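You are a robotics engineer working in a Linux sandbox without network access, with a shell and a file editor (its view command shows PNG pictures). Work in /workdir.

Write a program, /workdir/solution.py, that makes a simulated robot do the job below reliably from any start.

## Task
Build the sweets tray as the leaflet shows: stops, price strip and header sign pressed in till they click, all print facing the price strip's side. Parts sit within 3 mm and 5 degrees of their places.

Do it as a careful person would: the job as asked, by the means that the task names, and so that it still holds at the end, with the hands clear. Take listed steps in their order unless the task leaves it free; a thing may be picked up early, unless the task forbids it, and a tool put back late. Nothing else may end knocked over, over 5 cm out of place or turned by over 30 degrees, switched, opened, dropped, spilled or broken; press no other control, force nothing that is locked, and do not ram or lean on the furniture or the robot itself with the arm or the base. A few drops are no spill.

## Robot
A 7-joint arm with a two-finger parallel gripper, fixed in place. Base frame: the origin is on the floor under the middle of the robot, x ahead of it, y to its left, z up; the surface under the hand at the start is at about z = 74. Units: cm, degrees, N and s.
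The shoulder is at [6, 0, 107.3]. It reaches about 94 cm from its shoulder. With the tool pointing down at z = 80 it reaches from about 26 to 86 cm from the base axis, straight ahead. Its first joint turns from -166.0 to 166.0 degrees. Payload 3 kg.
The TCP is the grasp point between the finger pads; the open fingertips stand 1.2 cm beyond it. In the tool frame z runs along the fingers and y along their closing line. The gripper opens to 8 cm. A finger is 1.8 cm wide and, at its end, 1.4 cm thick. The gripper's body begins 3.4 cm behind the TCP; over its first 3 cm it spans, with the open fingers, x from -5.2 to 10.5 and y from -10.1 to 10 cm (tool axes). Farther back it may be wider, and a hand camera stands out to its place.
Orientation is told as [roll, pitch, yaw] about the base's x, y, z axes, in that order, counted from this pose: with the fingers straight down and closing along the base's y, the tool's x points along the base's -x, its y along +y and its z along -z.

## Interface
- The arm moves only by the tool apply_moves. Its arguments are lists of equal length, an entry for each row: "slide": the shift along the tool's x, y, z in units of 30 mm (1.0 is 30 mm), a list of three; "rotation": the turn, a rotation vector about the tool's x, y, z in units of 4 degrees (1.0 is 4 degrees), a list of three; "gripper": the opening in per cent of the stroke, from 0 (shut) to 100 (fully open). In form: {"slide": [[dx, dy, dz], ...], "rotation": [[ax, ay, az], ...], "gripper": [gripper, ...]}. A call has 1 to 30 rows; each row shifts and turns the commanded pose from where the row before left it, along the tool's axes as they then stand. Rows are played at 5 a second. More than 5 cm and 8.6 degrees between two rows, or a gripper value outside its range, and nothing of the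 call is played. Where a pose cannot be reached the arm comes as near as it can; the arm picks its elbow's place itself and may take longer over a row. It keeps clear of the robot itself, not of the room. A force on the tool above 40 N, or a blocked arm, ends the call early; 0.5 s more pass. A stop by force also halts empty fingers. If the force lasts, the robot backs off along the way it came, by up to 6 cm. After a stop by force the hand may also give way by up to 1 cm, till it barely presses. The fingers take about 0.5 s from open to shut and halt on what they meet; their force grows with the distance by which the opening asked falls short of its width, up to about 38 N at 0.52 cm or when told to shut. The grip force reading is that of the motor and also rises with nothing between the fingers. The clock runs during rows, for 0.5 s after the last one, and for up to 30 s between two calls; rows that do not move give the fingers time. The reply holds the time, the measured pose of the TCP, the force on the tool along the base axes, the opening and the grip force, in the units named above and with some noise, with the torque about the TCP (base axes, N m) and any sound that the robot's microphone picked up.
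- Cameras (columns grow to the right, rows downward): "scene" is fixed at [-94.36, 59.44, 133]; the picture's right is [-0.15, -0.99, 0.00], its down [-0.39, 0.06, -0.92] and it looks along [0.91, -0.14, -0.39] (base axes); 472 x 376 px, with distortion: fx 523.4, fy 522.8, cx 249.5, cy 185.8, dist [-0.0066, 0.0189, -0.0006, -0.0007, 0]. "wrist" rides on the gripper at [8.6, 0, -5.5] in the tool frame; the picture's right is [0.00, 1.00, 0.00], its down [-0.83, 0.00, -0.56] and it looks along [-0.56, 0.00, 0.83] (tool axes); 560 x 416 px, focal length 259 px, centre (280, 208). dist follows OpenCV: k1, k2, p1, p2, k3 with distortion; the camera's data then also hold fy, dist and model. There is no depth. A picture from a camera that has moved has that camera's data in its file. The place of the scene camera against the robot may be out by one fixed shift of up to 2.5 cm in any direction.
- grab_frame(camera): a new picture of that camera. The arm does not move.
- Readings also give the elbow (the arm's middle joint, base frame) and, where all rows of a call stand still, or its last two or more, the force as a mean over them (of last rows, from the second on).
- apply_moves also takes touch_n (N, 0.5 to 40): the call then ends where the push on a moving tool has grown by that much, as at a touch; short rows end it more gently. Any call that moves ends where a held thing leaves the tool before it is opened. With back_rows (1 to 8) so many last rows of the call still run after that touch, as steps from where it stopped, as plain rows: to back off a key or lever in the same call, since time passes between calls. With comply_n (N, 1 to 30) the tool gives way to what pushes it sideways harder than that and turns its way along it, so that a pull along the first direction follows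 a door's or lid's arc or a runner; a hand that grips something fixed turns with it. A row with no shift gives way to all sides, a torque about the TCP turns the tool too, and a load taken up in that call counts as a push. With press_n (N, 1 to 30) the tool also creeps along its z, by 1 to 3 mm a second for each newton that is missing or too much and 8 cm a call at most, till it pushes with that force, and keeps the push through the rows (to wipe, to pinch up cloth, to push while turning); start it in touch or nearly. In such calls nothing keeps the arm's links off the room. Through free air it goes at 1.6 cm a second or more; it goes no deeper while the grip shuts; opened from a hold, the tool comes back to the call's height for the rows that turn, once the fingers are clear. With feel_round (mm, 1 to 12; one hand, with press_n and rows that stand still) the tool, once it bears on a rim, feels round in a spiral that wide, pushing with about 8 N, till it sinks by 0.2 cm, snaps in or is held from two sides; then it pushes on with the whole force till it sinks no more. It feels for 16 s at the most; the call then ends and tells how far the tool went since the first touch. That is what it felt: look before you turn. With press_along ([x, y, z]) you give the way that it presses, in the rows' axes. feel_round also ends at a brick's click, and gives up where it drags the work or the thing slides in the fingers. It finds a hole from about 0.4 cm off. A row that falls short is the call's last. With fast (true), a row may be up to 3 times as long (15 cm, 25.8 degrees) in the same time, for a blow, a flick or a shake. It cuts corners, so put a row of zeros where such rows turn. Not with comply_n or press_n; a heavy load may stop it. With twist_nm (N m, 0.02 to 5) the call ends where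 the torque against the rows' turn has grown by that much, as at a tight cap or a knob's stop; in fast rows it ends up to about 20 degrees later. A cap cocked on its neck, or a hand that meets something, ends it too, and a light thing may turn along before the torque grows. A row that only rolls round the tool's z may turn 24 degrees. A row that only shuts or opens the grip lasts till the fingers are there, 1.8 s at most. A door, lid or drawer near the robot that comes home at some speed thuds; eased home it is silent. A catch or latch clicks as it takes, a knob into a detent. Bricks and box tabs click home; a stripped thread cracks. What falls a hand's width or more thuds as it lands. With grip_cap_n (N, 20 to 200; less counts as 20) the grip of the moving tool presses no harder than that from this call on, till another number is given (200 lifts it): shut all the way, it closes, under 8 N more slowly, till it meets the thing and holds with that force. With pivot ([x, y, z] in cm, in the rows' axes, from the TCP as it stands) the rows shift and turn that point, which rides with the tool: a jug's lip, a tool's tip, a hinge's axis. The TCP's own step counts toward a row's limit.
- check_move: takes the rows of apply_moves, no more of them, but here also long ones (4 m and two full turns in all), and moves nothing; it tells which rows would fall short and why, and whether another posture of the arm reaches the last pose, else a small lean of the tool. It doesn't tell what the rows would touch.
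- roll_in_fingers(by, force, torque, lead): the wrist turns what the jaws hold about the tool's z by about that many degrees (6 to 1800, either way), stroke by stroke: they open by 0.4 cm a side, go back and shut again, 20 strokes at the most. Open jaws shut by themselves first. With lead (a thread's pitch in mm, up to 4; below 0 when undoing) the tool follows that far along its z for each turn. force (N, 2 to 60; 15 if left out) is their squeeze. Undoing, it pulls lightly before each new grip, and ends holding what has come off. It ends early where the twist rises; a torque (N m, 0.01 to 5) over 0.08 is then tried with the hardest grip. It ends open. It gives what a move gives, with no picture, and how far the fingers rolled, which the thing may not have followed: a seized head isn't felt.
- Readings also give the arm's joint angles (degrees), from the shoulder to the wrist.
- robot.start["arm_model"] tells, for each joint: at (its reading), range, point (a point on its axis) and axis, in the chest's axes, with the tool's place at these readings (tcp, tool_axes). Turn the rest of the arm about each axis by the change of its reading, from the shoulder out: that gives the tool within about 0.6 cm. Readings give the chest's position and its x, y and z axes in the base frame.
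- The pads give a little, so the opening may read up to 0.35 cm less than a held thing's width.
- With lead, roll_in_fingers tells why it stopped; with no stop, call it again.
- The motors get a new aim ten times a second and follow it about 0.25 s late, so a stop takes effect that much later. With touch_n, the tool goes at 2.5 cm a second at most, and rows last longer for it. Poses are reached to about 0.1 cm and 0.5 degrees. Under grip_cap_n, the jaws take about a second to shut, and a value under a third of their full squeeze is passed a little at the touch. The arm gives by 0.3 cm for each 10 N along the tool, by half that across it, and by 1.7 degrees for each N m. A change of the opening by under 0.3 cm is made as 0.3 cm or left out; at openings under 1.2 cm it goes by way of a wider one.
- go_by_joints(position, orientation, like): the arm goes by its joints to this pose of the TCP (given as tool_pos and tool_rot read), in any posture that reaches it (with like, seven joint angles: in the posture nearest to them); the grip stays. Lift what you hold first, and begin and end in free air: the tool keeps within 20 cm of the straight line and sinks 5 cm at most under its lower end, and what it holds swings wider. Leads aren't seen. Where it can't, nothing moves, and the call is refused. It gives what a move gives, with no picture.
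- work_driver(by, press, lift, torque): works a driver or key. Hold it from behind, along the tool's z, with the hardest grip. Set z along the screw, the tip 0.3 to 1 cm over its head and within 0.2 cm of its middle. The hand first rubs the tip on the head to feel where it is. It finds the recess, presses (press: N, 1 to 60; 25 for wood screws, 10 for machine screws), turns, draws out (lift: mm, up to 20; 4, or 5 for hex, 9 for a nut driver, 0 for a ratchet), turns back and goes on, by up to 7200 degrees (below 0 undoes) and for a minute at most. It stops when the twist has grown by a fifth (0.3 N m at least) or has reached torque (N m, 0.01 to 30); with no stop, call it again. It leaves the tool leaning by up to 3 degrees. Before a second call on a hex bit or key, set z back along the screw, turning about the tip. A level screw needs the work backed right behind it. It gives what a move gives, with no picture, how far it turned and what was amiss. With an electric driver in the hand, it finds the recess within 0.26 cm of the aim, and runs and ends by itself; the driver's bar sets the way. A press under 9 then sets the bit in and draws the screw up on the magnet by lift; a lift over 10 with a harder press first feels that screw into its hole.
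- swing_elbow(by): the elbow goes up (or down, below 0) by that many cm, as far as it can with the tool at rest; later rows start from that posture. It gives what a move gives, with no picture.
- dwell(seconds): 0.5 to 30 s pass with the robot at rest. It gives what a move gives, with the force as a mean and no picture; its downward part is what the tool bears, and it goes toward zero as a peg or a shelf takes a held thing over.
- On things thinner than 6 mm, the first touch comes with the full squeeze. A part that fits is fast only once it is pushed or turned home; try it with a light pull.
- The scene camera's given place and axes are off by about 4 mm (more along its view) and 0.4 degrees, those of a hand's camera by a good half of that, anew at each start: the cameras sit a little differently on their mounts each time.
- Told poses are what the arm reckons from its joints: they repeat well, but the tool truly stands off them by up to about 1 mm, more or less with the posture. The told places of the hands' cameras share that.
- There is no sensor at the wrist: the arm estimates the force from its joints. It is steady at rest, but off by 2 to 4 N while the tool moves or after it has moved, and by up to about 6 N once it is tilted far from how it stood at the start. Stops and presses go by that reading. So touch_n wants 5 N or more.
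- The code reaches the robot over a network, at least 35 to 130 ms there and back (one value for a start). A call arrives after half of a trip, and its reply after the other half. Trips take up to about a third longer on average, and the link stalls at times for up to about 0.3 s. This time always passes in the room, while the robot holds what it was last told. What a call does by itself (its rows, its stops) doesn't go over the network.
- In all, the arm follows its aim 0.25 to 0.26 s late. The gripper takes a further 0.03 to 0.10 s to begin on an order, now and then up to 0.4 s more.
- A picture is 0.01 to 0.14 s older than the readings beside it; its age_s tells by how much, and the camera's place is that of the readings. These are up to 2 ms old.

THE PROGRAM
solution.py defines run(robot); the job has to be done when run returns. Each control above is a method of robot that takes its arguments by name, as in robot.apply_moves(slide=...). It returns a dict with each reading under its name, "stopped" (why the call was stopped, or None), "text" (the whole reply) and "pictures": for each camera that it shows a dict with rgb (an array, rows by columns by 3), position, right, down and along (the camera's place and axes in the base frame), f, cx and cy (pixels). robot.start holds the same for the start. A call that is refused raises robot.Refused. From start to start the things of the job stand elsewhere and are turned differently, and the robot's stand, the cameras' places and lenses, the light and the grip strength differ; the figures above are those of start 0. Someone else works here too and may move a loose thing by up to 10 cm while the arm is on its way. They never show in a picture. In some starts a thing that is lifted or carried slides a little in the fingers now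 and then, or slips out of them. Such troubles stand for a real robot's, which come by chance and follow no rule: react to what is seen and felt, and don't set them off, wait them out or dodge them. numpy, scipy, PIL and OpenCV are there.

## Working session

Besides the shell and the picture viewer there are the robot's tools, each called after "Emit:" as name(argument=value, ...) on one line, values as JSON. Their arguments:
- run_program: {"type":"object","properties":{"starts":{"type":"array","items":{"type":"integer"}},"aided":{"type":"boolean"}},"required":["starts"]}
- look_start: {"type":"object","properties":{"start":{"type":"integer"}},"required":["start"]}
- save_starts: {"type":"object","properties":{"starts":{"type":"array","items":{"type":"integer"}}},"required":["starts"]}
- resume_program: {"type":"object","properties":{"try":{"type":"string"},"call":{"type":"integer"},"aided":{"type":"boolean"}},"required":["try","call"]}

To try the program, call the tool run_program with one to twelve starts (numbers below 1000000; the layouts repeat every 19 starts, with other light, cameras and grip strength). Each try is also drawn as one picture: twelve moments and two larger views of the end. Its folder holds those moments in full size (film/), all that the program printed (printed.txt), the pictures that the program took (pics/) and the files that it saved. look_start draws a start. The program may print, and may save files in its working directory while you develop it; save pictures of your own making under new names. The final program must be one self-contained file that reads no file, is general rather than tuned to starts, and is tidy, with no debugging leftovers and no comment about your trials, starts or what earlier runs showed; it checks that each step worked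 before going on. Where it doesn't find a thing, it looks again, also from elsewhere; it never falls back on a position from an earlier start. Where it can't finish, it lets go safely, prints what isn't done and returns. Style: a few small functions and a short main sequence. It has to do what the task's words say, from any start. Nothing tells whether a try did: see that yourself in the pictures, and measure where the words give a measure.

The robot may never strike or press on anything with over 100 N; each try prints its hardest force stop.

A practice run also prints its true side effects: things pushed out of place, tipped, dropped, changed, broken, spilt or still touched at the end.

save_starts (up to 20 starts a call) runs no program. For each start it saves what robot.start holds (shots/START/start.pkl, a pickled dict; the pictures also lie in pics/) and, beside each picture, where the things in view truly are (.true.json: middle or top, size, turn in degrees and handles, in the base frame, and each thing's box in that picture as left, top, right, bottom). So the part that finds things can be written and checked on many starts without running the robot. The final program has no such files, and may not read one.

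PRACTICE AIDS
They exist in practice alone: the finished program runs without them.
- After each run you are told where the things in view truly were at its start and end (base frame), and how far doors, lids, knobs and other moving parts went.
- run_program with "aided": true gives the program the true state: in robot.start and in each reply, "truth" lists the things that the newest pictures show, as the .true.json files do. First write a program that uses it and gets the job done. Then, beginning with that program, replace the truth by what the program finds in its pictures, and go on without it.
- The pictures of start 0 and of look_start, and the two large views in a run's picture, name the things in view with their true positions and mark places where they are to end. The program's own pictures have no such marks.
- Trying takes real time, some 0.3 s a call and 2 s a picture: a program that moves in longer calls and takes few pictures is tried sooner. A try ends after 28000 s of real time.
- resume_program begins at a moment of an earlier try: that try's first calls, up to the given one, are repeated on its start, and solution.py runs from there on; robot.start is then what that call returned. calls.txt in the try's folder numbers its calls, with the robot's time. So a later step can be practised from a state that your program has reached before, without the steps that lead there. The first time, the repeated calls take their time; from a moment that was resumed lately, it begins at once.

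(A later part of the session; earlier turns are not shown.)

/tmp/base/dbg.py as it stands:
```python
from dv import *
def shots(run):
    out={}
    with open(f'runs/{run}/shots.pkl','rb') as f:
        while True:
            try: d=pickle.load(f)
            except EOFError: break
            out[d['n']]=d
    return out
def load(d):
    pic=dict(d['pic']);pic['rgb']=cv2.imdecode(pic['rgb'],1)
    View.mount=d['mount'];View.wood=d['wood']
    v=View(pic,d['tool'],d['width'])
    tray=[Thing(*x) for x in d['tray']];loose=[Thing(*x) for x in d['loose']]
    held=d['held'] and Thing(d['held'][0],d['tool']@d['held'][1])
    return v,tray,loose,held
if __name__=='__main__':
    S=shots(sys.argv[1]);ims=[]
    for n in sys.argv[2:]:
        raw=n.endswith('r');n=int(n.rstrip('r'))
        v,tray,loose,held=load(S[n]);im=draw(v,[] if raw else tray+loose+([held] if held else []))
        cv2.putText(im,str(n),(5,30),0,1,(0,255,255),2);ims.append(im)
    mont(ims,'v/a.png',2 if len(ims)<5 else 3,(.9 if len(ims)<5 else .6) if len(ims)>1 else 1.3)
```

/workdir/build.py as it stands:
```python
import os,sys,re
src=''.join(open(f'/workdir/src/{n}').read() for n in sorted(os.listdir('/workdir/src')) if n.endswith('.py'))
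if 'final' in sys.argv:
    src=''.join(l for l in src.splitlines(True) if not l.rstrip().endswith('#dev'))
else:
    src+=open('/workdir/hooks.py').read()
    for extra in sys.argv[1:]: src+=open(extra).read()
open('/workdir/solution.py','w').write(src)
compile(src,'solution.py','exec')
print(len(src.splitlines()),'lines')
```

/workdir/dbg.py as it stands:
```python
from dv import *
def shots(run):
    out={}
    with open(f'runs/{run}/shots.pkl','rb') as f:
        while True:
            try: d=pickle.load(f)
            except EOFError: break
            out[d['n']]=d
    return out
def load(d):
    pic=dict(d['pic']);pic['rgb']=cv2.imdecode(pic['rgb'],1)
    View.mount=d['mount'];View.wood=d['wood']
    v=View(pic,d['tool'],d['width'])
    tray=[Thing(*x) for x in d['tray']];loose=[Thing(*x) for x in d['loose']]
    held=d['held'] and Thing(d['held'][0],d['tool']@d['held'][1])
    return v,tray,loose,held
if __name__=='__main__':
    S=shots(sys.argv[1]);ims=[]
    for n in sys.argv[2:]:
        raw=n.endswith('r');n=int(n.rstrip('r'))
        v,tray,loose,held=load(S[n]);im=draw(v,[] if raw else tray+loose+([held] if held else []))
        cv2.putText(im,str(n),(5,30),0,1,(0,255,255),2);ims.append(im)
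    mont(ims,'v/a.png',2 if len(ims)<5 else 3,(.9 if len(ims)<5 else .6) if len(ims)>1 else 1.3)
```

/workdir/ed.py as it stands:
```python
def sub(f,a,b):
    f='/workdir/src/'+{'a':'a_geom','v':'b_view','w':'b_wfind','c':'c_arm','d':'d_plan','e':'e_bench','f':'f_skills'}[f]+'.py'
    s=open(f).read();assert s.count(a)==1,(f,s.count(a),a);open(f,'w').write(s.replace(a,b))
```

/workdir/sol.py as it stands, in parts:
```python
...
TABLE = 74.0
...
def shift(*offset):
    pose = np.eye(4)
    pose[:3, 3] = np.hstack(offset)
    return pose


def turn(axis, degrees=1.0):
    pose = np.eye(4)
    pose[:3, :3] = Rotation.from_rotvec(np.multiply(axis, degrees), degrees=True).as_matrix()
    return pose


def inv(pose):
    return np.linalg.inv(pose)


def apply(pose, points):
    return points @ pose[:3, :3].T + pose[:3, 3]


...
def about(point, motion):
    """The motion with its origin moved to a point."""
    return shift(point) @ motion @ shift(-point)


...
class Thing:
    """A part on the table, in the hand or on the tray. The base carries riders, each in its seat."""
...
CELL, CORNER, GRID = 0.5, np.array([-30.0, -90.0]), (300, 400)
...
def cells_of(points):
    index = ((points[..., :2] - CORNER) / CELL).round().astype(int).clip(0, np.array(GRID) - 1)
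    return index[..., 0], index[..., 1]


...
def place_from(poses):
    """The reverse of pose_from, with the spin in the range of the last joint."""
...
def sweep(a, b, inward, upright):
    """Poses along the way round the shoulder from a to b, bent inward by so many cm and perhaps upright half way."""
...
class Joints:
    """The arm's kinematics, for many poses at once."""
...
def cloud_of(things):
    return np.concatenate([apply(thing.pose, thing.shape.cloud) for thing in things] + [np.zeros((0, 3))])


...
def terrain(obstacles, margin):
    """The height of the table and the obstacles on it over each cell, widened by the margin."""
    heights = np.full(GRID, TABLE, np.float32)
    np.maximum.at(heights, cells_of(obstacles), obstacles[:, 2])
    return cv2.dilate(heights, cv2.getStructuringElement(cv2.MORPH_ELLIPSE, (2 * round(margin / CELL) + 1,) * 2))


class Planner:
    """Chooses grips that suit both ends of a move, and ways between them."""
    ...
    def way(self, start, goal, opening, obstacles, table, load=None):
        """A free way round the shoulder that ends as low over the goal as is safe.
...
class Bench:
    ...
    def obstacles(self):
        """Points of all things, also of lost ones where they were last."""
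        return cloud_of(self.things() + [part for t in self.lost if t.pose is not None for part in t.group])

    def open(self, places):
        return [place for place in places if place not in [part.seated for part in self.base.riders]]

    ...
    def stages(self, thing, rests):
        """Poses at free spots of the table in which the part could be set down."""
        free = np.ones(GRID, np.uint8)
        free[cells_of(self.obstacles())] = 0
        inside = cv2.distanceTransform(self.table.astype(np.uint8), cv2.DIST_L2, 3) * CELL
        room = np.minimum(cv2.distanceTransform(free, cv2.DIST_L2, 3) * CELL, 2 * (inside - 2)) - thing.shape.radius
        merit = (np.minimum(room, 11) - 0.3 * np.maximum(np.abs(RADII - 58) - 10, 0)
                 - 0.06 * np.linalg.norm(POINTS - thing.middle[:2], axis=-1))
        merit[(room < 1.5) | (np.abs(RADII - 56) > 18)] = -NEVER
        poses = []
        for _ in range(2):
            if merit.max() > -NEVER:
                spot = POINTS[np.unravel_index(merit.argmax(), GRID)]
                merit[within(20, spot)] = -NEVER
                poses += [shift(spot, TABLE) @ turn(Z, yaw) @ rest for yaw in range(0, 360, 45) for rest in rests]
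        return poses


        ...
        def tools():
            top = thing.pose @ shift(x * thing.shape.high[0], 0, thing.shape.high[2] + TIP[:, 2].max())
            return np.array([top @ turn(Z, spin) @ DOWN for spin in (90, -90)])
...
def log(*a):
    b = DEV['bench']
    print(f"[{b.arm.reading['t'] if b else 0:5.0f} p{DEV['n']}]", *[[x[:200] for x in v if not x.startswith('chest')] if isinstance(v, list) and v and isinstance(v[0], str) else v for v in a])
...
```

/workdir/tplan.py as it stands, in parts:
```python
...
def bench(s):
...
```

View /workdir/v/a.png

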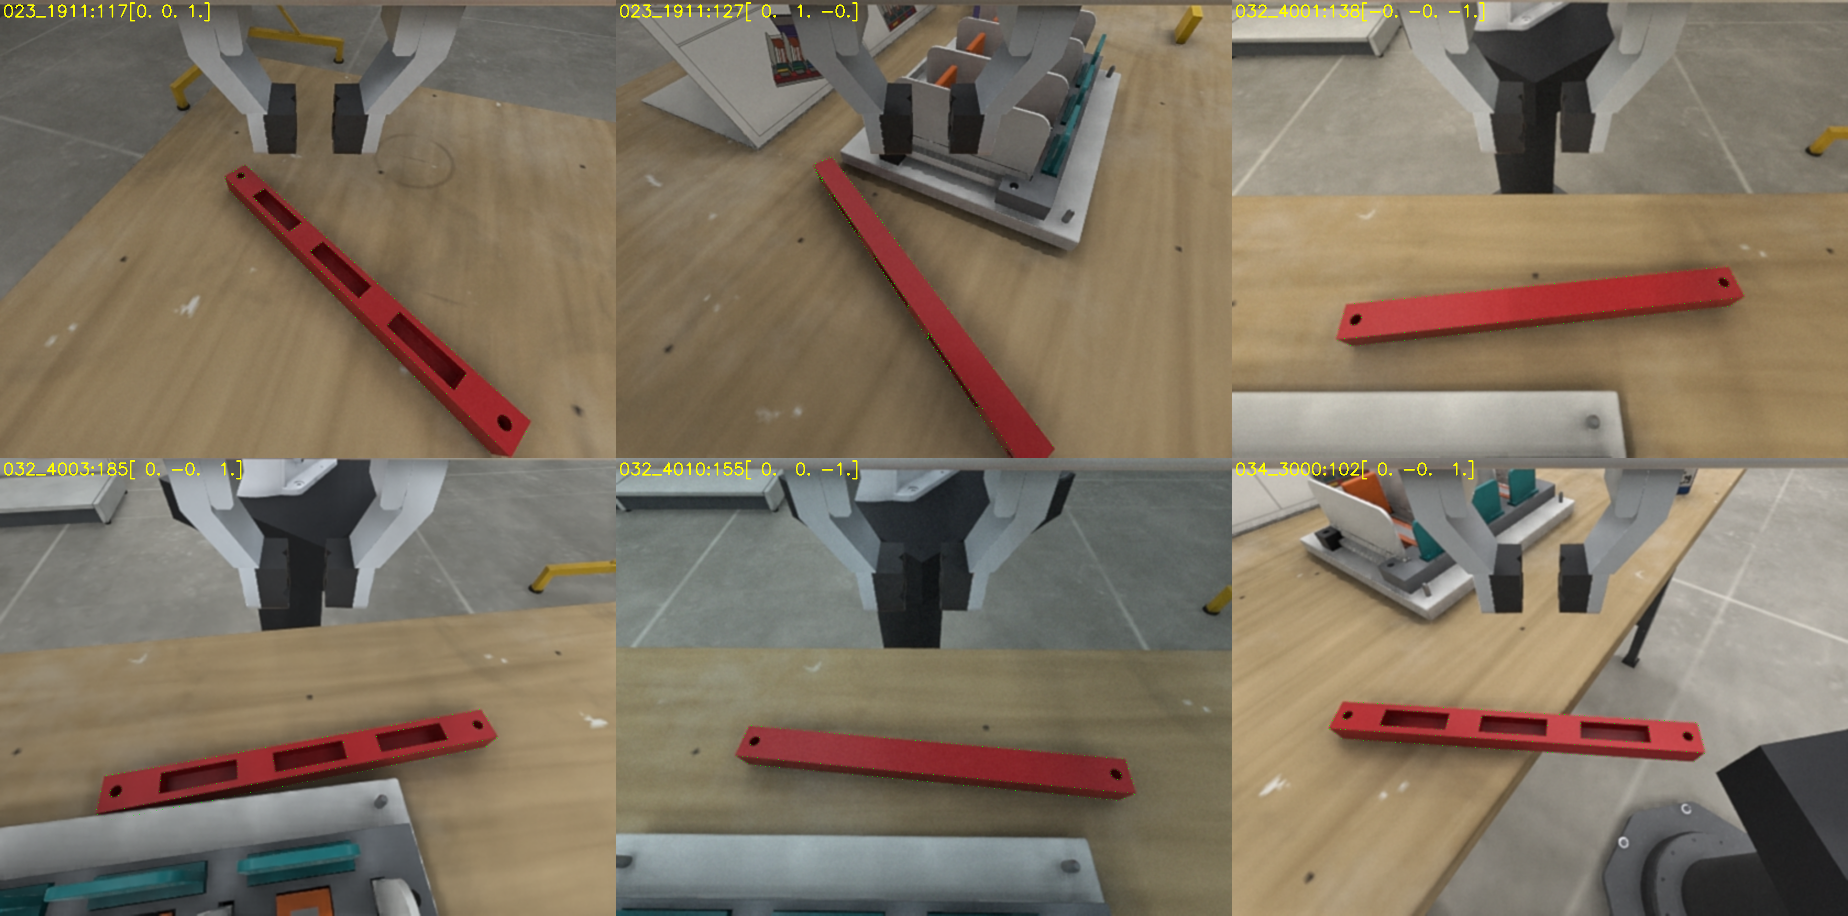

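```bash
cd /workdir && export OMP_NUM_THREADS=1 OPENBLAS_NUM_THREADS=1; ls runs | grep "^03[34]" | wc -l; ls shots | head -3; cat > mkways.py <<'E'
from dbg import *
import glob
out=[]
for f in sorted(glob.glob('runs/03[34]_*/shots.pkl')):
    run=f.split('/')[1];S=shots(run)
    for n in S:
        a,b=S.get(n-1),S[n]
        if a and b['held'] and not a['held']:
            out.append(dict(run=run,n=n,start=shift(0,0,1.5)@a['tool'],goal=b['tool'],held=b['held'],things=b['tray']+b['loose'],table=b['table'],t=b['t']-a['t']))
pickle.dump(out,open('ways.pkl','wb'));print(len(out))
E
python mkways.py; cat > t32.py <<'E'
from dbg import *
from scipy.stats import norm
import sol
from multiprocessing import Pool
W=pickle.load(open('ways.pkl','rb'))
st=pickle.load(open(sorted(glob.glob('shots/*/start.pkl'))[0],'rb'))
P=Planner.__new__(Planner);P.joints=Joints(st)
def risk(w):
    things=[Thing(*x) for x in w['things']];ob=cloud_of(things);table=np.unpackbits(w['table']).reshape(GRID)>0
    h=Thing(w['held'][0]);load=apply(w['held'][1],h.shape.cloud[::2]);t0=time.time()
    try: up,across,down=P.way(w['start'],w['goal'],0,ob,table,load)
    except OutOfReach: return None
    dt=time.time()-t0
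    T=np.array([w['start']]+up+across+down);pts=load@T[:,:3,:3].swapaxes(1,2)+T[:,None,:3,3]
    mid=pts.mean(1);fall=pts[...,2].min(1)-TABLE;ds=np.r_[0,np.linalg.norm(np.diff(T[:,:3,3],axis=0),axis=1)]
    edge=(cv2.distanceTransform(table.astype(np.uint8),cv2.DIST_L2,5)-cv2.distanceTransform((~table).astype(np.uint8),cv2.DIST_L2,5))[cells_of(mid)]*CELL
    free=np.ones(GRID,np.uint8);free[cells_of(ob)]=0;free=cv2.erode(free,np.ones((3,3)))
    gap=cv2.distanceTransform(free,cv2.DIST_L2,5)[cells_of(pts)].min(1)*CELL
    s=1.5+.35*fall;on=norm.sf((gap-1.5)/s*1.5)
    off=norm.sf(edge/(s*(1+.6*on)))
    return h.kind,ds.sum(),ds@off,ds@(on*np.minimum(1,fall/12)),ds@fall/ds.sum(),edge.min(),dt
if __name__=='__main__':
    R=Pool(2).map(risk,W);print('none',sum(r is None for r in R));R=[r for r in R if r]
    for k in sorted({r[0] for r in R})+[None]:
        A=np.array([r[1:] for r in R if k in(None,r[0])])
        print(f'{str(k):12} n {len(A):3} len {A[:,0].mean():5.1f} off {A[:,1].sum()/A[:,0].sum():.3f} ({A[:,1].mean():.2f}) on {A[:,2].sum()/A[:,0].sum():.3f} ({A[:,2].mean():.1f}) fall {A[:,3].mean():.1f} edge<5 {(A[:,4]<5).mean():.2f} cpu {A[:,5].mean():.2f}')
E
python t32.py
```

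```text
24
0
1
10
538
none 0
divider      n 100 len  51.8 off 0.008 (0.39) on 0.356 (18.4) fall 7.1 edge<5 0.16 cpu 0.09
header       n  34 len  37.3 off 0.001 (0.02) on 0.255 (9.5) fall 6.2 edge<5 0.00 cpu 0.08
narrow rail  n  24 len  34.1 off 0.013 (0.46) on 0.356 (12.1) fall 6.1 edge<5 0.00 cpu 0.08
pusher       n  74 len  44.9 off 0.003 (0.14) on 0.309 (13.9) fall 6.2 edge<5 0.04 cpu 0.08
stop         n 179 len  37.7 off 0.005 (0.18) on 0.146 (5.5) fall 4.5 edge<5 0.10 cpu 0.09
strip        n  26 len  56.3 off 0.062 (3.47) on 0.226 (12.8) fall 5.8 edge<5 0.65 cpu 0.09
tag          n  77 len  46.9 off 0.010 (0.48) on 0.177 (8.3) fall 5.5 edge<5 0.29 cpu 0.08
wide rail    n  24 len  23.4 off 0.018 (0.42) on 0.328 (7.7) fall 5.7 edge<5 0.04 cpu 0.08
None         n 538 len  42.7 off 0.010 (0.43) on 0.245 (10.5) fall 5.6 edge<5 0.14 cpu 0.09
```

```bash
cd /workdir && export OMP_NUM_THREADS=1 OPENBLAS_NUM_THREADS=1; cp -r src old/src_034b; python - <<'E'
from ed import sub
sub('d','''class Planner:''','''def room_within(mask):
    """How far each cell lies inside a mask."""
    return cv2.distanceTransform(mask.astype(np.uint8), cv2.DIST_L2, 3) * CELL


def hazard(loads, room, inside):
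    """What it would cost if a load slipped at each of its places: it may land on other things or leave the table."""
    scatter = 1.5 + 0.35 * (loads[..., 2].min(1) - TABLE)
    lands_on = np.exp(-(room[cells_of(loads)].min(1) / scatter) ** 2)
    falls_off = np.exp(-(inside[cells_of(loads.mean(1))] / (scatter * (1 + lands_on))) ** 2)
    return 0.6 * scatter * lands_on + 25 * falls_off


class Planner:''')
sub('d','''        ways = []
        for inward''','''        ways, room, inside = [], room_within(terrain(obstacles, 0.5) <= TABLE), room_within(table)
        for inward''')
sub('d','''                below = cells_of(tools[:, :3, :3] @ load.mean(0) + tools[:, :3, 3])
                cost += (terrain(obstacles, 4)[below] > TABLE).sum() + 8 * (~table[below]).sum()
''','''                cost += hazard(load @ tools[:, :3, :3].swapaxes(1, 2) + tools[:, None, :3, 3], room, inside).sum()
''')
E
python t32.py
```

```text
none 0
divider      n 100 len  48.6 off 0.001 (0.07) on 0.366 (17.8) fall 7.3 edge<5 0.06 cpu 0.08
header       n  34 len  38.0 off 0.000 (0.01) on 0.233 (8.9) fall 5.8 edge<5 0.00 cpu 0.06
narrow rail  n  24 len  35.8 off 0.001 (0.02) on 0.359 (12.9) fall 6.1 edge<5 0.00 cpu 0.07
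pusher       n  74 len  42.5 off 0.001 (0.03) on 0.315 (13.4) fall 6.1 edge<5 0.01 cpu 0.07
stop         n 179 len  39.4 off 0.002 (0.06) on 0.144 (5.7) fall 4.5 edge<5 0.04 cpu 0.07
strip        n  26 len  65.4 off 0.003 (0.23) on 0.261 (17.1) fall 6.4 edge<5 0.23 cpu 0.08
tag          n  77 len  45.5 off 0.003 (0.15) on 0.188 (8.6) fall 5.6 edge<5 0.14 cpu 0.06
wide rail    n  24 len  23.1 off 0.014 (0.32) on 0.330 (7.6) fall 5.7 edge<5 0.00 cpu 0.06
None         n 538 len  42.7 off 0.002 (0.09) on 0.247 (10.6) fall 5.7 edge<5 0.06 cpu 0.07
```

```bash
cd /workdir && export OMP_NUM_THREADS=1 OPENBLAS_NUM_THREADS=1; cp -r src /tmp/src_h1; python - <<'E'
from ed import sub
sub('c','''def sweep(a, b, inward, upright):
    """Poses along the way round the shoulder from a to b, bent inward by so many cm and perhaps upright half way."""
    start, end = place_from(a), place_from(b)
    bend = np.r_[0, inward, 0, upright * (start + end)[3:5] / 2, 0]
    change = np.abs(end - start) + 2.5 * np.abs(bend)
''','''def sweep(a, b, inward, upright, sideways=0):
    """Poses along the way round the shoulder from a to b, bent inward by so many cm and perhaps upright half way."""
    start, end = place_from(a), place_from(b)
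    bend = np.r_[sideways, inward, 0, upright * (start + end)[3:5] / 2, 0]
    change = np.abs(end - start) + 2.5 * np.abs(bend)
''')
sub('d','''        for inward, upright in itertools.product((0, 7, -7, 14, -14, 22), (False, True)):
            tools = sweep(start, goal, inward, upright)
''','''        for inward, upright, sideways in itertools.product((0, 7, -7, 14, -14, 22), (False, True), (0, 9, -9, 18, -18)):
            tools = sweep(start, goal, inward, upright, sideways)
''')
E
python t32.py; sed -i 's/return 0.6 \* scatter \* lands_on + 25/return 1.5 * scatter * lands_on + 50/' src/d_plan.py; python t32.py
```

```text
none 0
divider      n 100 len  50.5 off 0.001 (0.06) on 0.345 (17.4) fall 7.2 edge<5 0.05 cpu 0.47
header       n  34 len  38.6 off 0.000 (0.00) on 0.227 (8.8) fall 5.8 edge<5 0.00 cpu 0.40
narrow rail  n  24 len  35.8 off 0.001 (0.02) on 0.359 (12.9) fall 6.1 edge<5 0.00 cpu 0.38
pusher       n  74 len  43.1 off 0.000 (0.02) on 0.305 (13.1) fall 6.1 edge<5 0.03 cpu 0.41
stop         n 179 len  39.4 off 0.002 (0.06) on 0.138 (5.4) fall 4.5 edge<5 0.03 cpu 0.40
strip        n  26 len  65.4 off 0.004 (0.23) on 0.251 (16.4) fall 6.3 edge<5 0.23 cpu 0.50
tag          n  77 len  46.6 off 0.003 (0.14) on 0.176 (8.2) fall 5.4 edge<5 0.13 cpu 0.36
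wide rail    n  24 len  23.1 off 0.014 (0.32) on 0.330 (7.6) fall 5.7 edge<5 0.00 cpu 0.40
None         n 538 len  43.3 off 0.002 (0.08) on 0.237 (10.3) fall 5.6 edge<5 0.05 cpu 0.41
none 0
divider      n 100 len  51.0 off 0.001 (0.06) on 0.341 (17.4) fall 7.2 edge<5 0.05 cpu 0.45
header       n  34 len  41.0 off 0.000 (0.00) on 0.205 (8.4) fall 5.5 edge<5 0.00 cpu 0.38
narrow rail  n  24 len  35.8 off 0.001 (0.02) on 0.359 (12.9) fall 6.1 edge<5 0.00 cpu 0.36
pusher       n  74 len  43.7 off 0.000 (0.02) on 0.305 (13.3) fall 6.1 edge<5 0.03 cpu 0.39
stop         n 179 len  40.0 off 0.002 (0.07) on 0.131 (5.3) fall 4.4 edge<5 0.04 cpu 0.38
strip        n  26 len  66.4 off 0.003 (0.23) on 0.251 (16.7) fall 6.3 edge<5 0.23 cpu 0.47
tag          n  77 len  48.2 off 0.002 (0.11) on 0.172 (8.3) fall 5.4 edge<5 0.06 cpu 0.35
wide rail    n  24 len  23.4 off 0.014 (0.32) on 0.323 (7.6) fall 5.7 edge<5 0.00 cpu 0.38
None         n 538 len  44.1 off 0.002 (0.08) on 0.232 (10.2) fall 5.6 edge<5 0.05 cpu 0.39
```

```bash
cd /workdir && export OMP_NUM_THREADS=1 OPENBLAS_NUM_THREADS=1; cp /tmp/src_h1/*.py src/; python - <<'E'
from ed import sub
sub('e','''        free = np.ones(GRID, np.uint8)
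        free[cells_of(self.obstacles())] = 0
        inside = cv2.distanceTransform(self.table.astype(np.uint8), cv2.DIST_L2, 3) * CELL
        room = np.minimum(cv2.distanceTransform(free, cv2.DIST_L2, 3) * CELL, 2 * (inside - 2)) - thing.shape.radius
''','''        free = np.ones(GRID, bool)
        free[cells_of(self.obstacles())] = False
        room = np.minimum(room_within(free), 2 * (room_within(self.table) - 2)) - thing.shape.radius
''')
E
for s in 3073 3065 3000; do echo == $s; grep -n "press 36\|press 29\|force on the tool was\|above 40\|force limit" runs/034_start$s/printed.txt | cut -c1-260; done; cat runs/03[34]_*/printed.txt | grep "  press " | awk '{for(i=1;i<=NF;i++) if($i=="press") f=$(i+1); c[f" "($0~/heard/)]++} END{for(k in c) print k,c[k]}' | sort; cat runs/03[34]_*/printed.txt | grep -o "stopped in row [0-9]*: [^;]*" | sed 's/row [0-9]*//' | sort | uniq -c
```

```text
== 3073
260:[  935 p117]   press 29 -0.4 [1.7, 0.2, 1.6] ['heard: snap', 'stops so far: 1, the hardest at 40 N', 'stopped in row 16: the force on the tool passed its limit at 40 N (the readings are from after the stop); the commanded pose is now the measured one']
== 3065
== 3000
232:[  850 p108]   press 29 -0.15 [-2.2, -1.7, 1.7] ['heard: snap', 'stops so far: 1, the hardest at 40 N', 'stopped in row 13: the force on the tool passed its limit at 40 N (the readings are from after the stop); the commanded pose is now the measured one']
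22 0 18
22 1 98
29 1 18
      2 stopped in : it sank and bears again, or is held from two sides
    157 stopped in : the force on the tool changed by as much as was asked
      2 stopped in : the force on the tool passed its limit at 40 N (the readings are from after the stop)
     22 stopped in : the held thing left the tool
```

```bash
cd /workdir && grep -n "hardest" runs/034_start3065/printed.txt | head -2 | cut -c1-300; grep -n "DRAG" -A12 runs/034_start3065/printed.txt | cut -c1-260 | head -30; grep -n "" runs/034_start3065/calls.txt | grep -i "stop\|force" | head
```

```text
240:[  838 p111]   inserted left 0.04 False [-0.01 -0.01  0.04  0.03  0.02  0.16] [-1.7, -0.3, 6.5] ['stops so far: 1, the hardest at 40 N']
249:[  878 p116]   inserted left 0.02 False [-0.01  0.04  0.02  0.17  0.25 -0.04] [0.6, -0.7, 4.9] ['stops so far: 1, the hardest at 40 N']
185:[  584 p83] DRAG stop [ 33.9  52.4  74.5 -39.3   0.    1.   -0.1] [ 61.88  58.47  76.14  -0.     0.   -89.87] [-0.3  -0.85  1.67] [-4.33  2.5   0.  ]
186-[  584 p83] travel [ 62.  58.  83.  -0.   0. -90.] top 13.0 end 0.0
187-[  595 p84]   on it [ 0.03  0.01 -0.25] [-1.0, -0.1, 0.6] ["stopped in row 29: the force on the tool changed by as much as was asked; the commanded pose now lies on the row's line, as far along as the tool got"]
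188-[  601 p84]   dragged [-2.18  1.15 -0.3 ] [0.6, -1.5, 2.8] []
189-[  607 p84]   dragged [-4.37  2.47 -0.33] [2.1, -2.4, 4.4] []
190-[  609 p84] LOST stop
191-[  609 p84] travel [ 67.  58.  87.  -0.   0. -80.] top 13.5 end 0.0
192-[  612 p85] travel [67. 58. 87. -0.  0.  0.] top 13.5 end 0.0
193-[  616 p86] travel [67. 58. 87. -0.  0. 80.] top 13.5 end 0.0
194-[  622 p87] travel [ 67.  58.  87.  -0.   0. 170.] top 13.5 end 0.0
195-[  628 p88]   detect stop 21 [2.86 0.94 0.92]
196-[  628 p88]   found stop [ 30.6  54.5  74.5 140.3  -0.   -1.   -0.1] None err [ 0.1 -0.1  0. ] tilt 98/97
197-[  628 p88] MOVE stop [ 30.6  54.5  74.5 140.3  -0.   -1.   -0.1] cost 18.2 grip [ 0.   -0.87  1.  ] 5.0 lean 2 skew (0, 0) ('stage', array([ 0.  , -0.99, -0.13]))
```

```bash
cd /workdir && sed -n 222,241p runs/034_start3065/printed.txt | cut -c1-260
```

```text
[  739 p101] travel [87. 60. 83. -0. -0. 39.] top 13.0 end 0.0
[  759 p103]   gripped 2.15 2.2 34.1 [0.0, -0.4, 0.0] [ 0.   -0.05 -0.01 -0.1  -0.12 -0.19]
[  760 p103] travel [ 31.  54.  82.   0.  -0. -76.] top 12.4 end 3.4
[  772 p104]   in hand [-0.05 -0.04  0.02  0.02 -0.21  0.26] [1.29 0.93 0.99 0.92]  w 2.15 
[  775 p105]   in hand [-0.08 -0.04  0.03  0.02 -0.26  0.24] [1.3  0.93 0.99 0.94]  w 2.15 
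[  775 p105]   aimed [-0.01 -0.01  0.02  0.01  0.03  0.11]
[  778 p105]   inserted left -0.23 False [-0.02  0.01 -0.24  0.01  0.03  0.11] [-0.6, -0.8, -0.4] []
[  781 p106]   check strip [ 0.01  0.06  0.04 -0.    0.03 -0.07] [2.87 0.95 0.93] [2.89 0.97 0.93]
[  781 p106] travel [ 44.  53.  83.  -0.  -0. 181.] top 13.0 end 1.5
[  801 p107]   top 0.16
[  803 p107]   press 22 -0.12 [-1.6, -1.0, 7.5] ['heard: snap', "stopped in row 11: the force on the tool changed by as much as was asked; the commanded pose now lies on the row's line, as far along as the tool got"]
[  806 p107] MOVE green tag [  75.1   -3.2   75.8 -107.5    0.     0.     1. ] cost 3.8 grip [0.  0.  3.2] 4.6 lean 0 skew (0, 0) ('green tag', 0.0, -9.6, 0.8)
[  806 p107] travel [ -3.  69.  84.   0.  -0. 165.] top 13.0 end 0.0
[  820 p109]   gripped 4.52 4.6 33.8 [0.8, 0.0, 0.0] [ 0.04 -0.   -0.03 -0.1  -0.3  -0.36]
[  821 p109] travel [ 44.  53.  84.  -0.  -0. 181.] top 13.3 end 2.5
[  831 p110]   in hand [-0.01  0.02  0.03  0.02 -0.25 -0.04] [1.27 0.96 0.93 0.91]  w 4.52 err [ 0.  -0.1  0. ] tilt 0/0
[  834 p111]   in hand [ 0.    0.01  0.05  0.02 -0.18 -0.02] [1.26 0.95 0.95 0.9 ]  w 4.52 err [0. 0. 0.] tilt 0/0
[  834 p111]   aimed [-0.01  0.04 -0.04  0.03  0.22  0.16]
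[  838 p111]   inserted left 0.04 False [-0.01 -0.01  0.04  0.03  0.02  0.16] [-1.7, -0.3, 6.5] ['stops so far: 1, the hardest at 40 N']
[  842 p112]   check green tag [ 0.   -0.07  0.   -0.    0.    0.36] [2.94 0.96 0.98] [2.11 0.43 0.68]
```

```bash
cd /workdir && awk '$2>795 && $2<840' runs/034_start3065/calls.txt | cut -c1-160; awk '$2>930 && $2<942' runs/034_start3073/calls.txt
```

```text
441 795.2 s swing_elbow
442 795.2 s grab_frame
443 800.6 s apply_moves
444 803.3 s apply_moves
445 804.0 s apply_moves
446 806.0 s apply_moves
447 808.8 s apply_moves
448 812.1 s apply_moves
449 813.6 s apply_moves
450 813.7 s grab_frame
451 818.1 s apply_moves
452 818.1 s grab_frame
453 819.5 s apply_moves
454 821.3 s apply_moves
455 822.7 s apply_moves
456 827.2 s apply_moves
457 828.6 s apply_moves
458 829.4 s swing_elbow
459 830.3 s swing_elbow
460 831.1 s swing_elbow
461 831.2 s grab_frame
462 834.5 s apply_moves
463 834.6 s grab_frame
464 838.3 s apply_moves
475 931.0 s apply_moves
476 934.7 s apply_moves
477 936.8 s apply_moves
478 939.8 s apply_moves
```

```bash
cd /workdir && cat x_drop.py; cat > x_miss.py <<'E'

_insert = insert
MISSED = set()
def insert(bench, seat):
    thing = bench.held
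    if thing.kind == 'strip' and thing.kind not in MISSED:
        MISSED.add(thing.kind)
        rnd = np.random.default_rng(int(bench.arm.reading['t'] * 10))
        angle, dy = rnd.choice([-1, 1]) * rnd.uniform(0.6, 1.3), rnd.choice([0, 0, 0.3, -0.3])
        log('TESTMISS', angle, dy)
        seat = seat @ shift(0, dy, 0) @ about(inv(bench.hold)[:3, 3], turn(Z, angle))
    return _insert(bench, seat)
E
python build.py x_miss.py
```

```text
_insert = insert
DROP = dict(rng=None, done=set())
def insert(bench, seat):
    arm, thing = bench.arm, bench.held
    if DROP['rng'] is None:
        DROP['rng'] = np.random.default_rng(int(abs(bench.base.middle[0]) * 1000))
    rng = DROP['rng']
    chance = {'pusher': .25, 'divider': .3, 'stop': .4, 'tag': .35, 'header': .7, 'strip': .4}.get(thing.kind, .25)
    if thing.kind not in DROP['done'] and rng.random() < chance:
        DROP['done'].add(thing.kind)
        goal = shift(0, 0, 3.8) @ bench.base.pose @ seat @ inv(bench.hold)
        back = unit((arm.pose - goal)[:3, 3] * [1, 1, 0]) * 10 * rng.random() ** 2
        try:
            bench.travel(shift(back) @ goal)
        except OutOfReach:
            bench.travel(goal)
        log('TESTDROP', thing.name, 'back', back @ bench.base.pose[:3, :3], 'height', (arm.pose - goal)[2, 3].round(1) + 3.8)
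        arm.grip(min(8, arm.width + 1.2)); arm.play([arm.pose] * 3)
        arm.lift(3); arm.grip(0)
        raise Trouble('test drop')
    return _insert(bench, seat)
1935 lines
```

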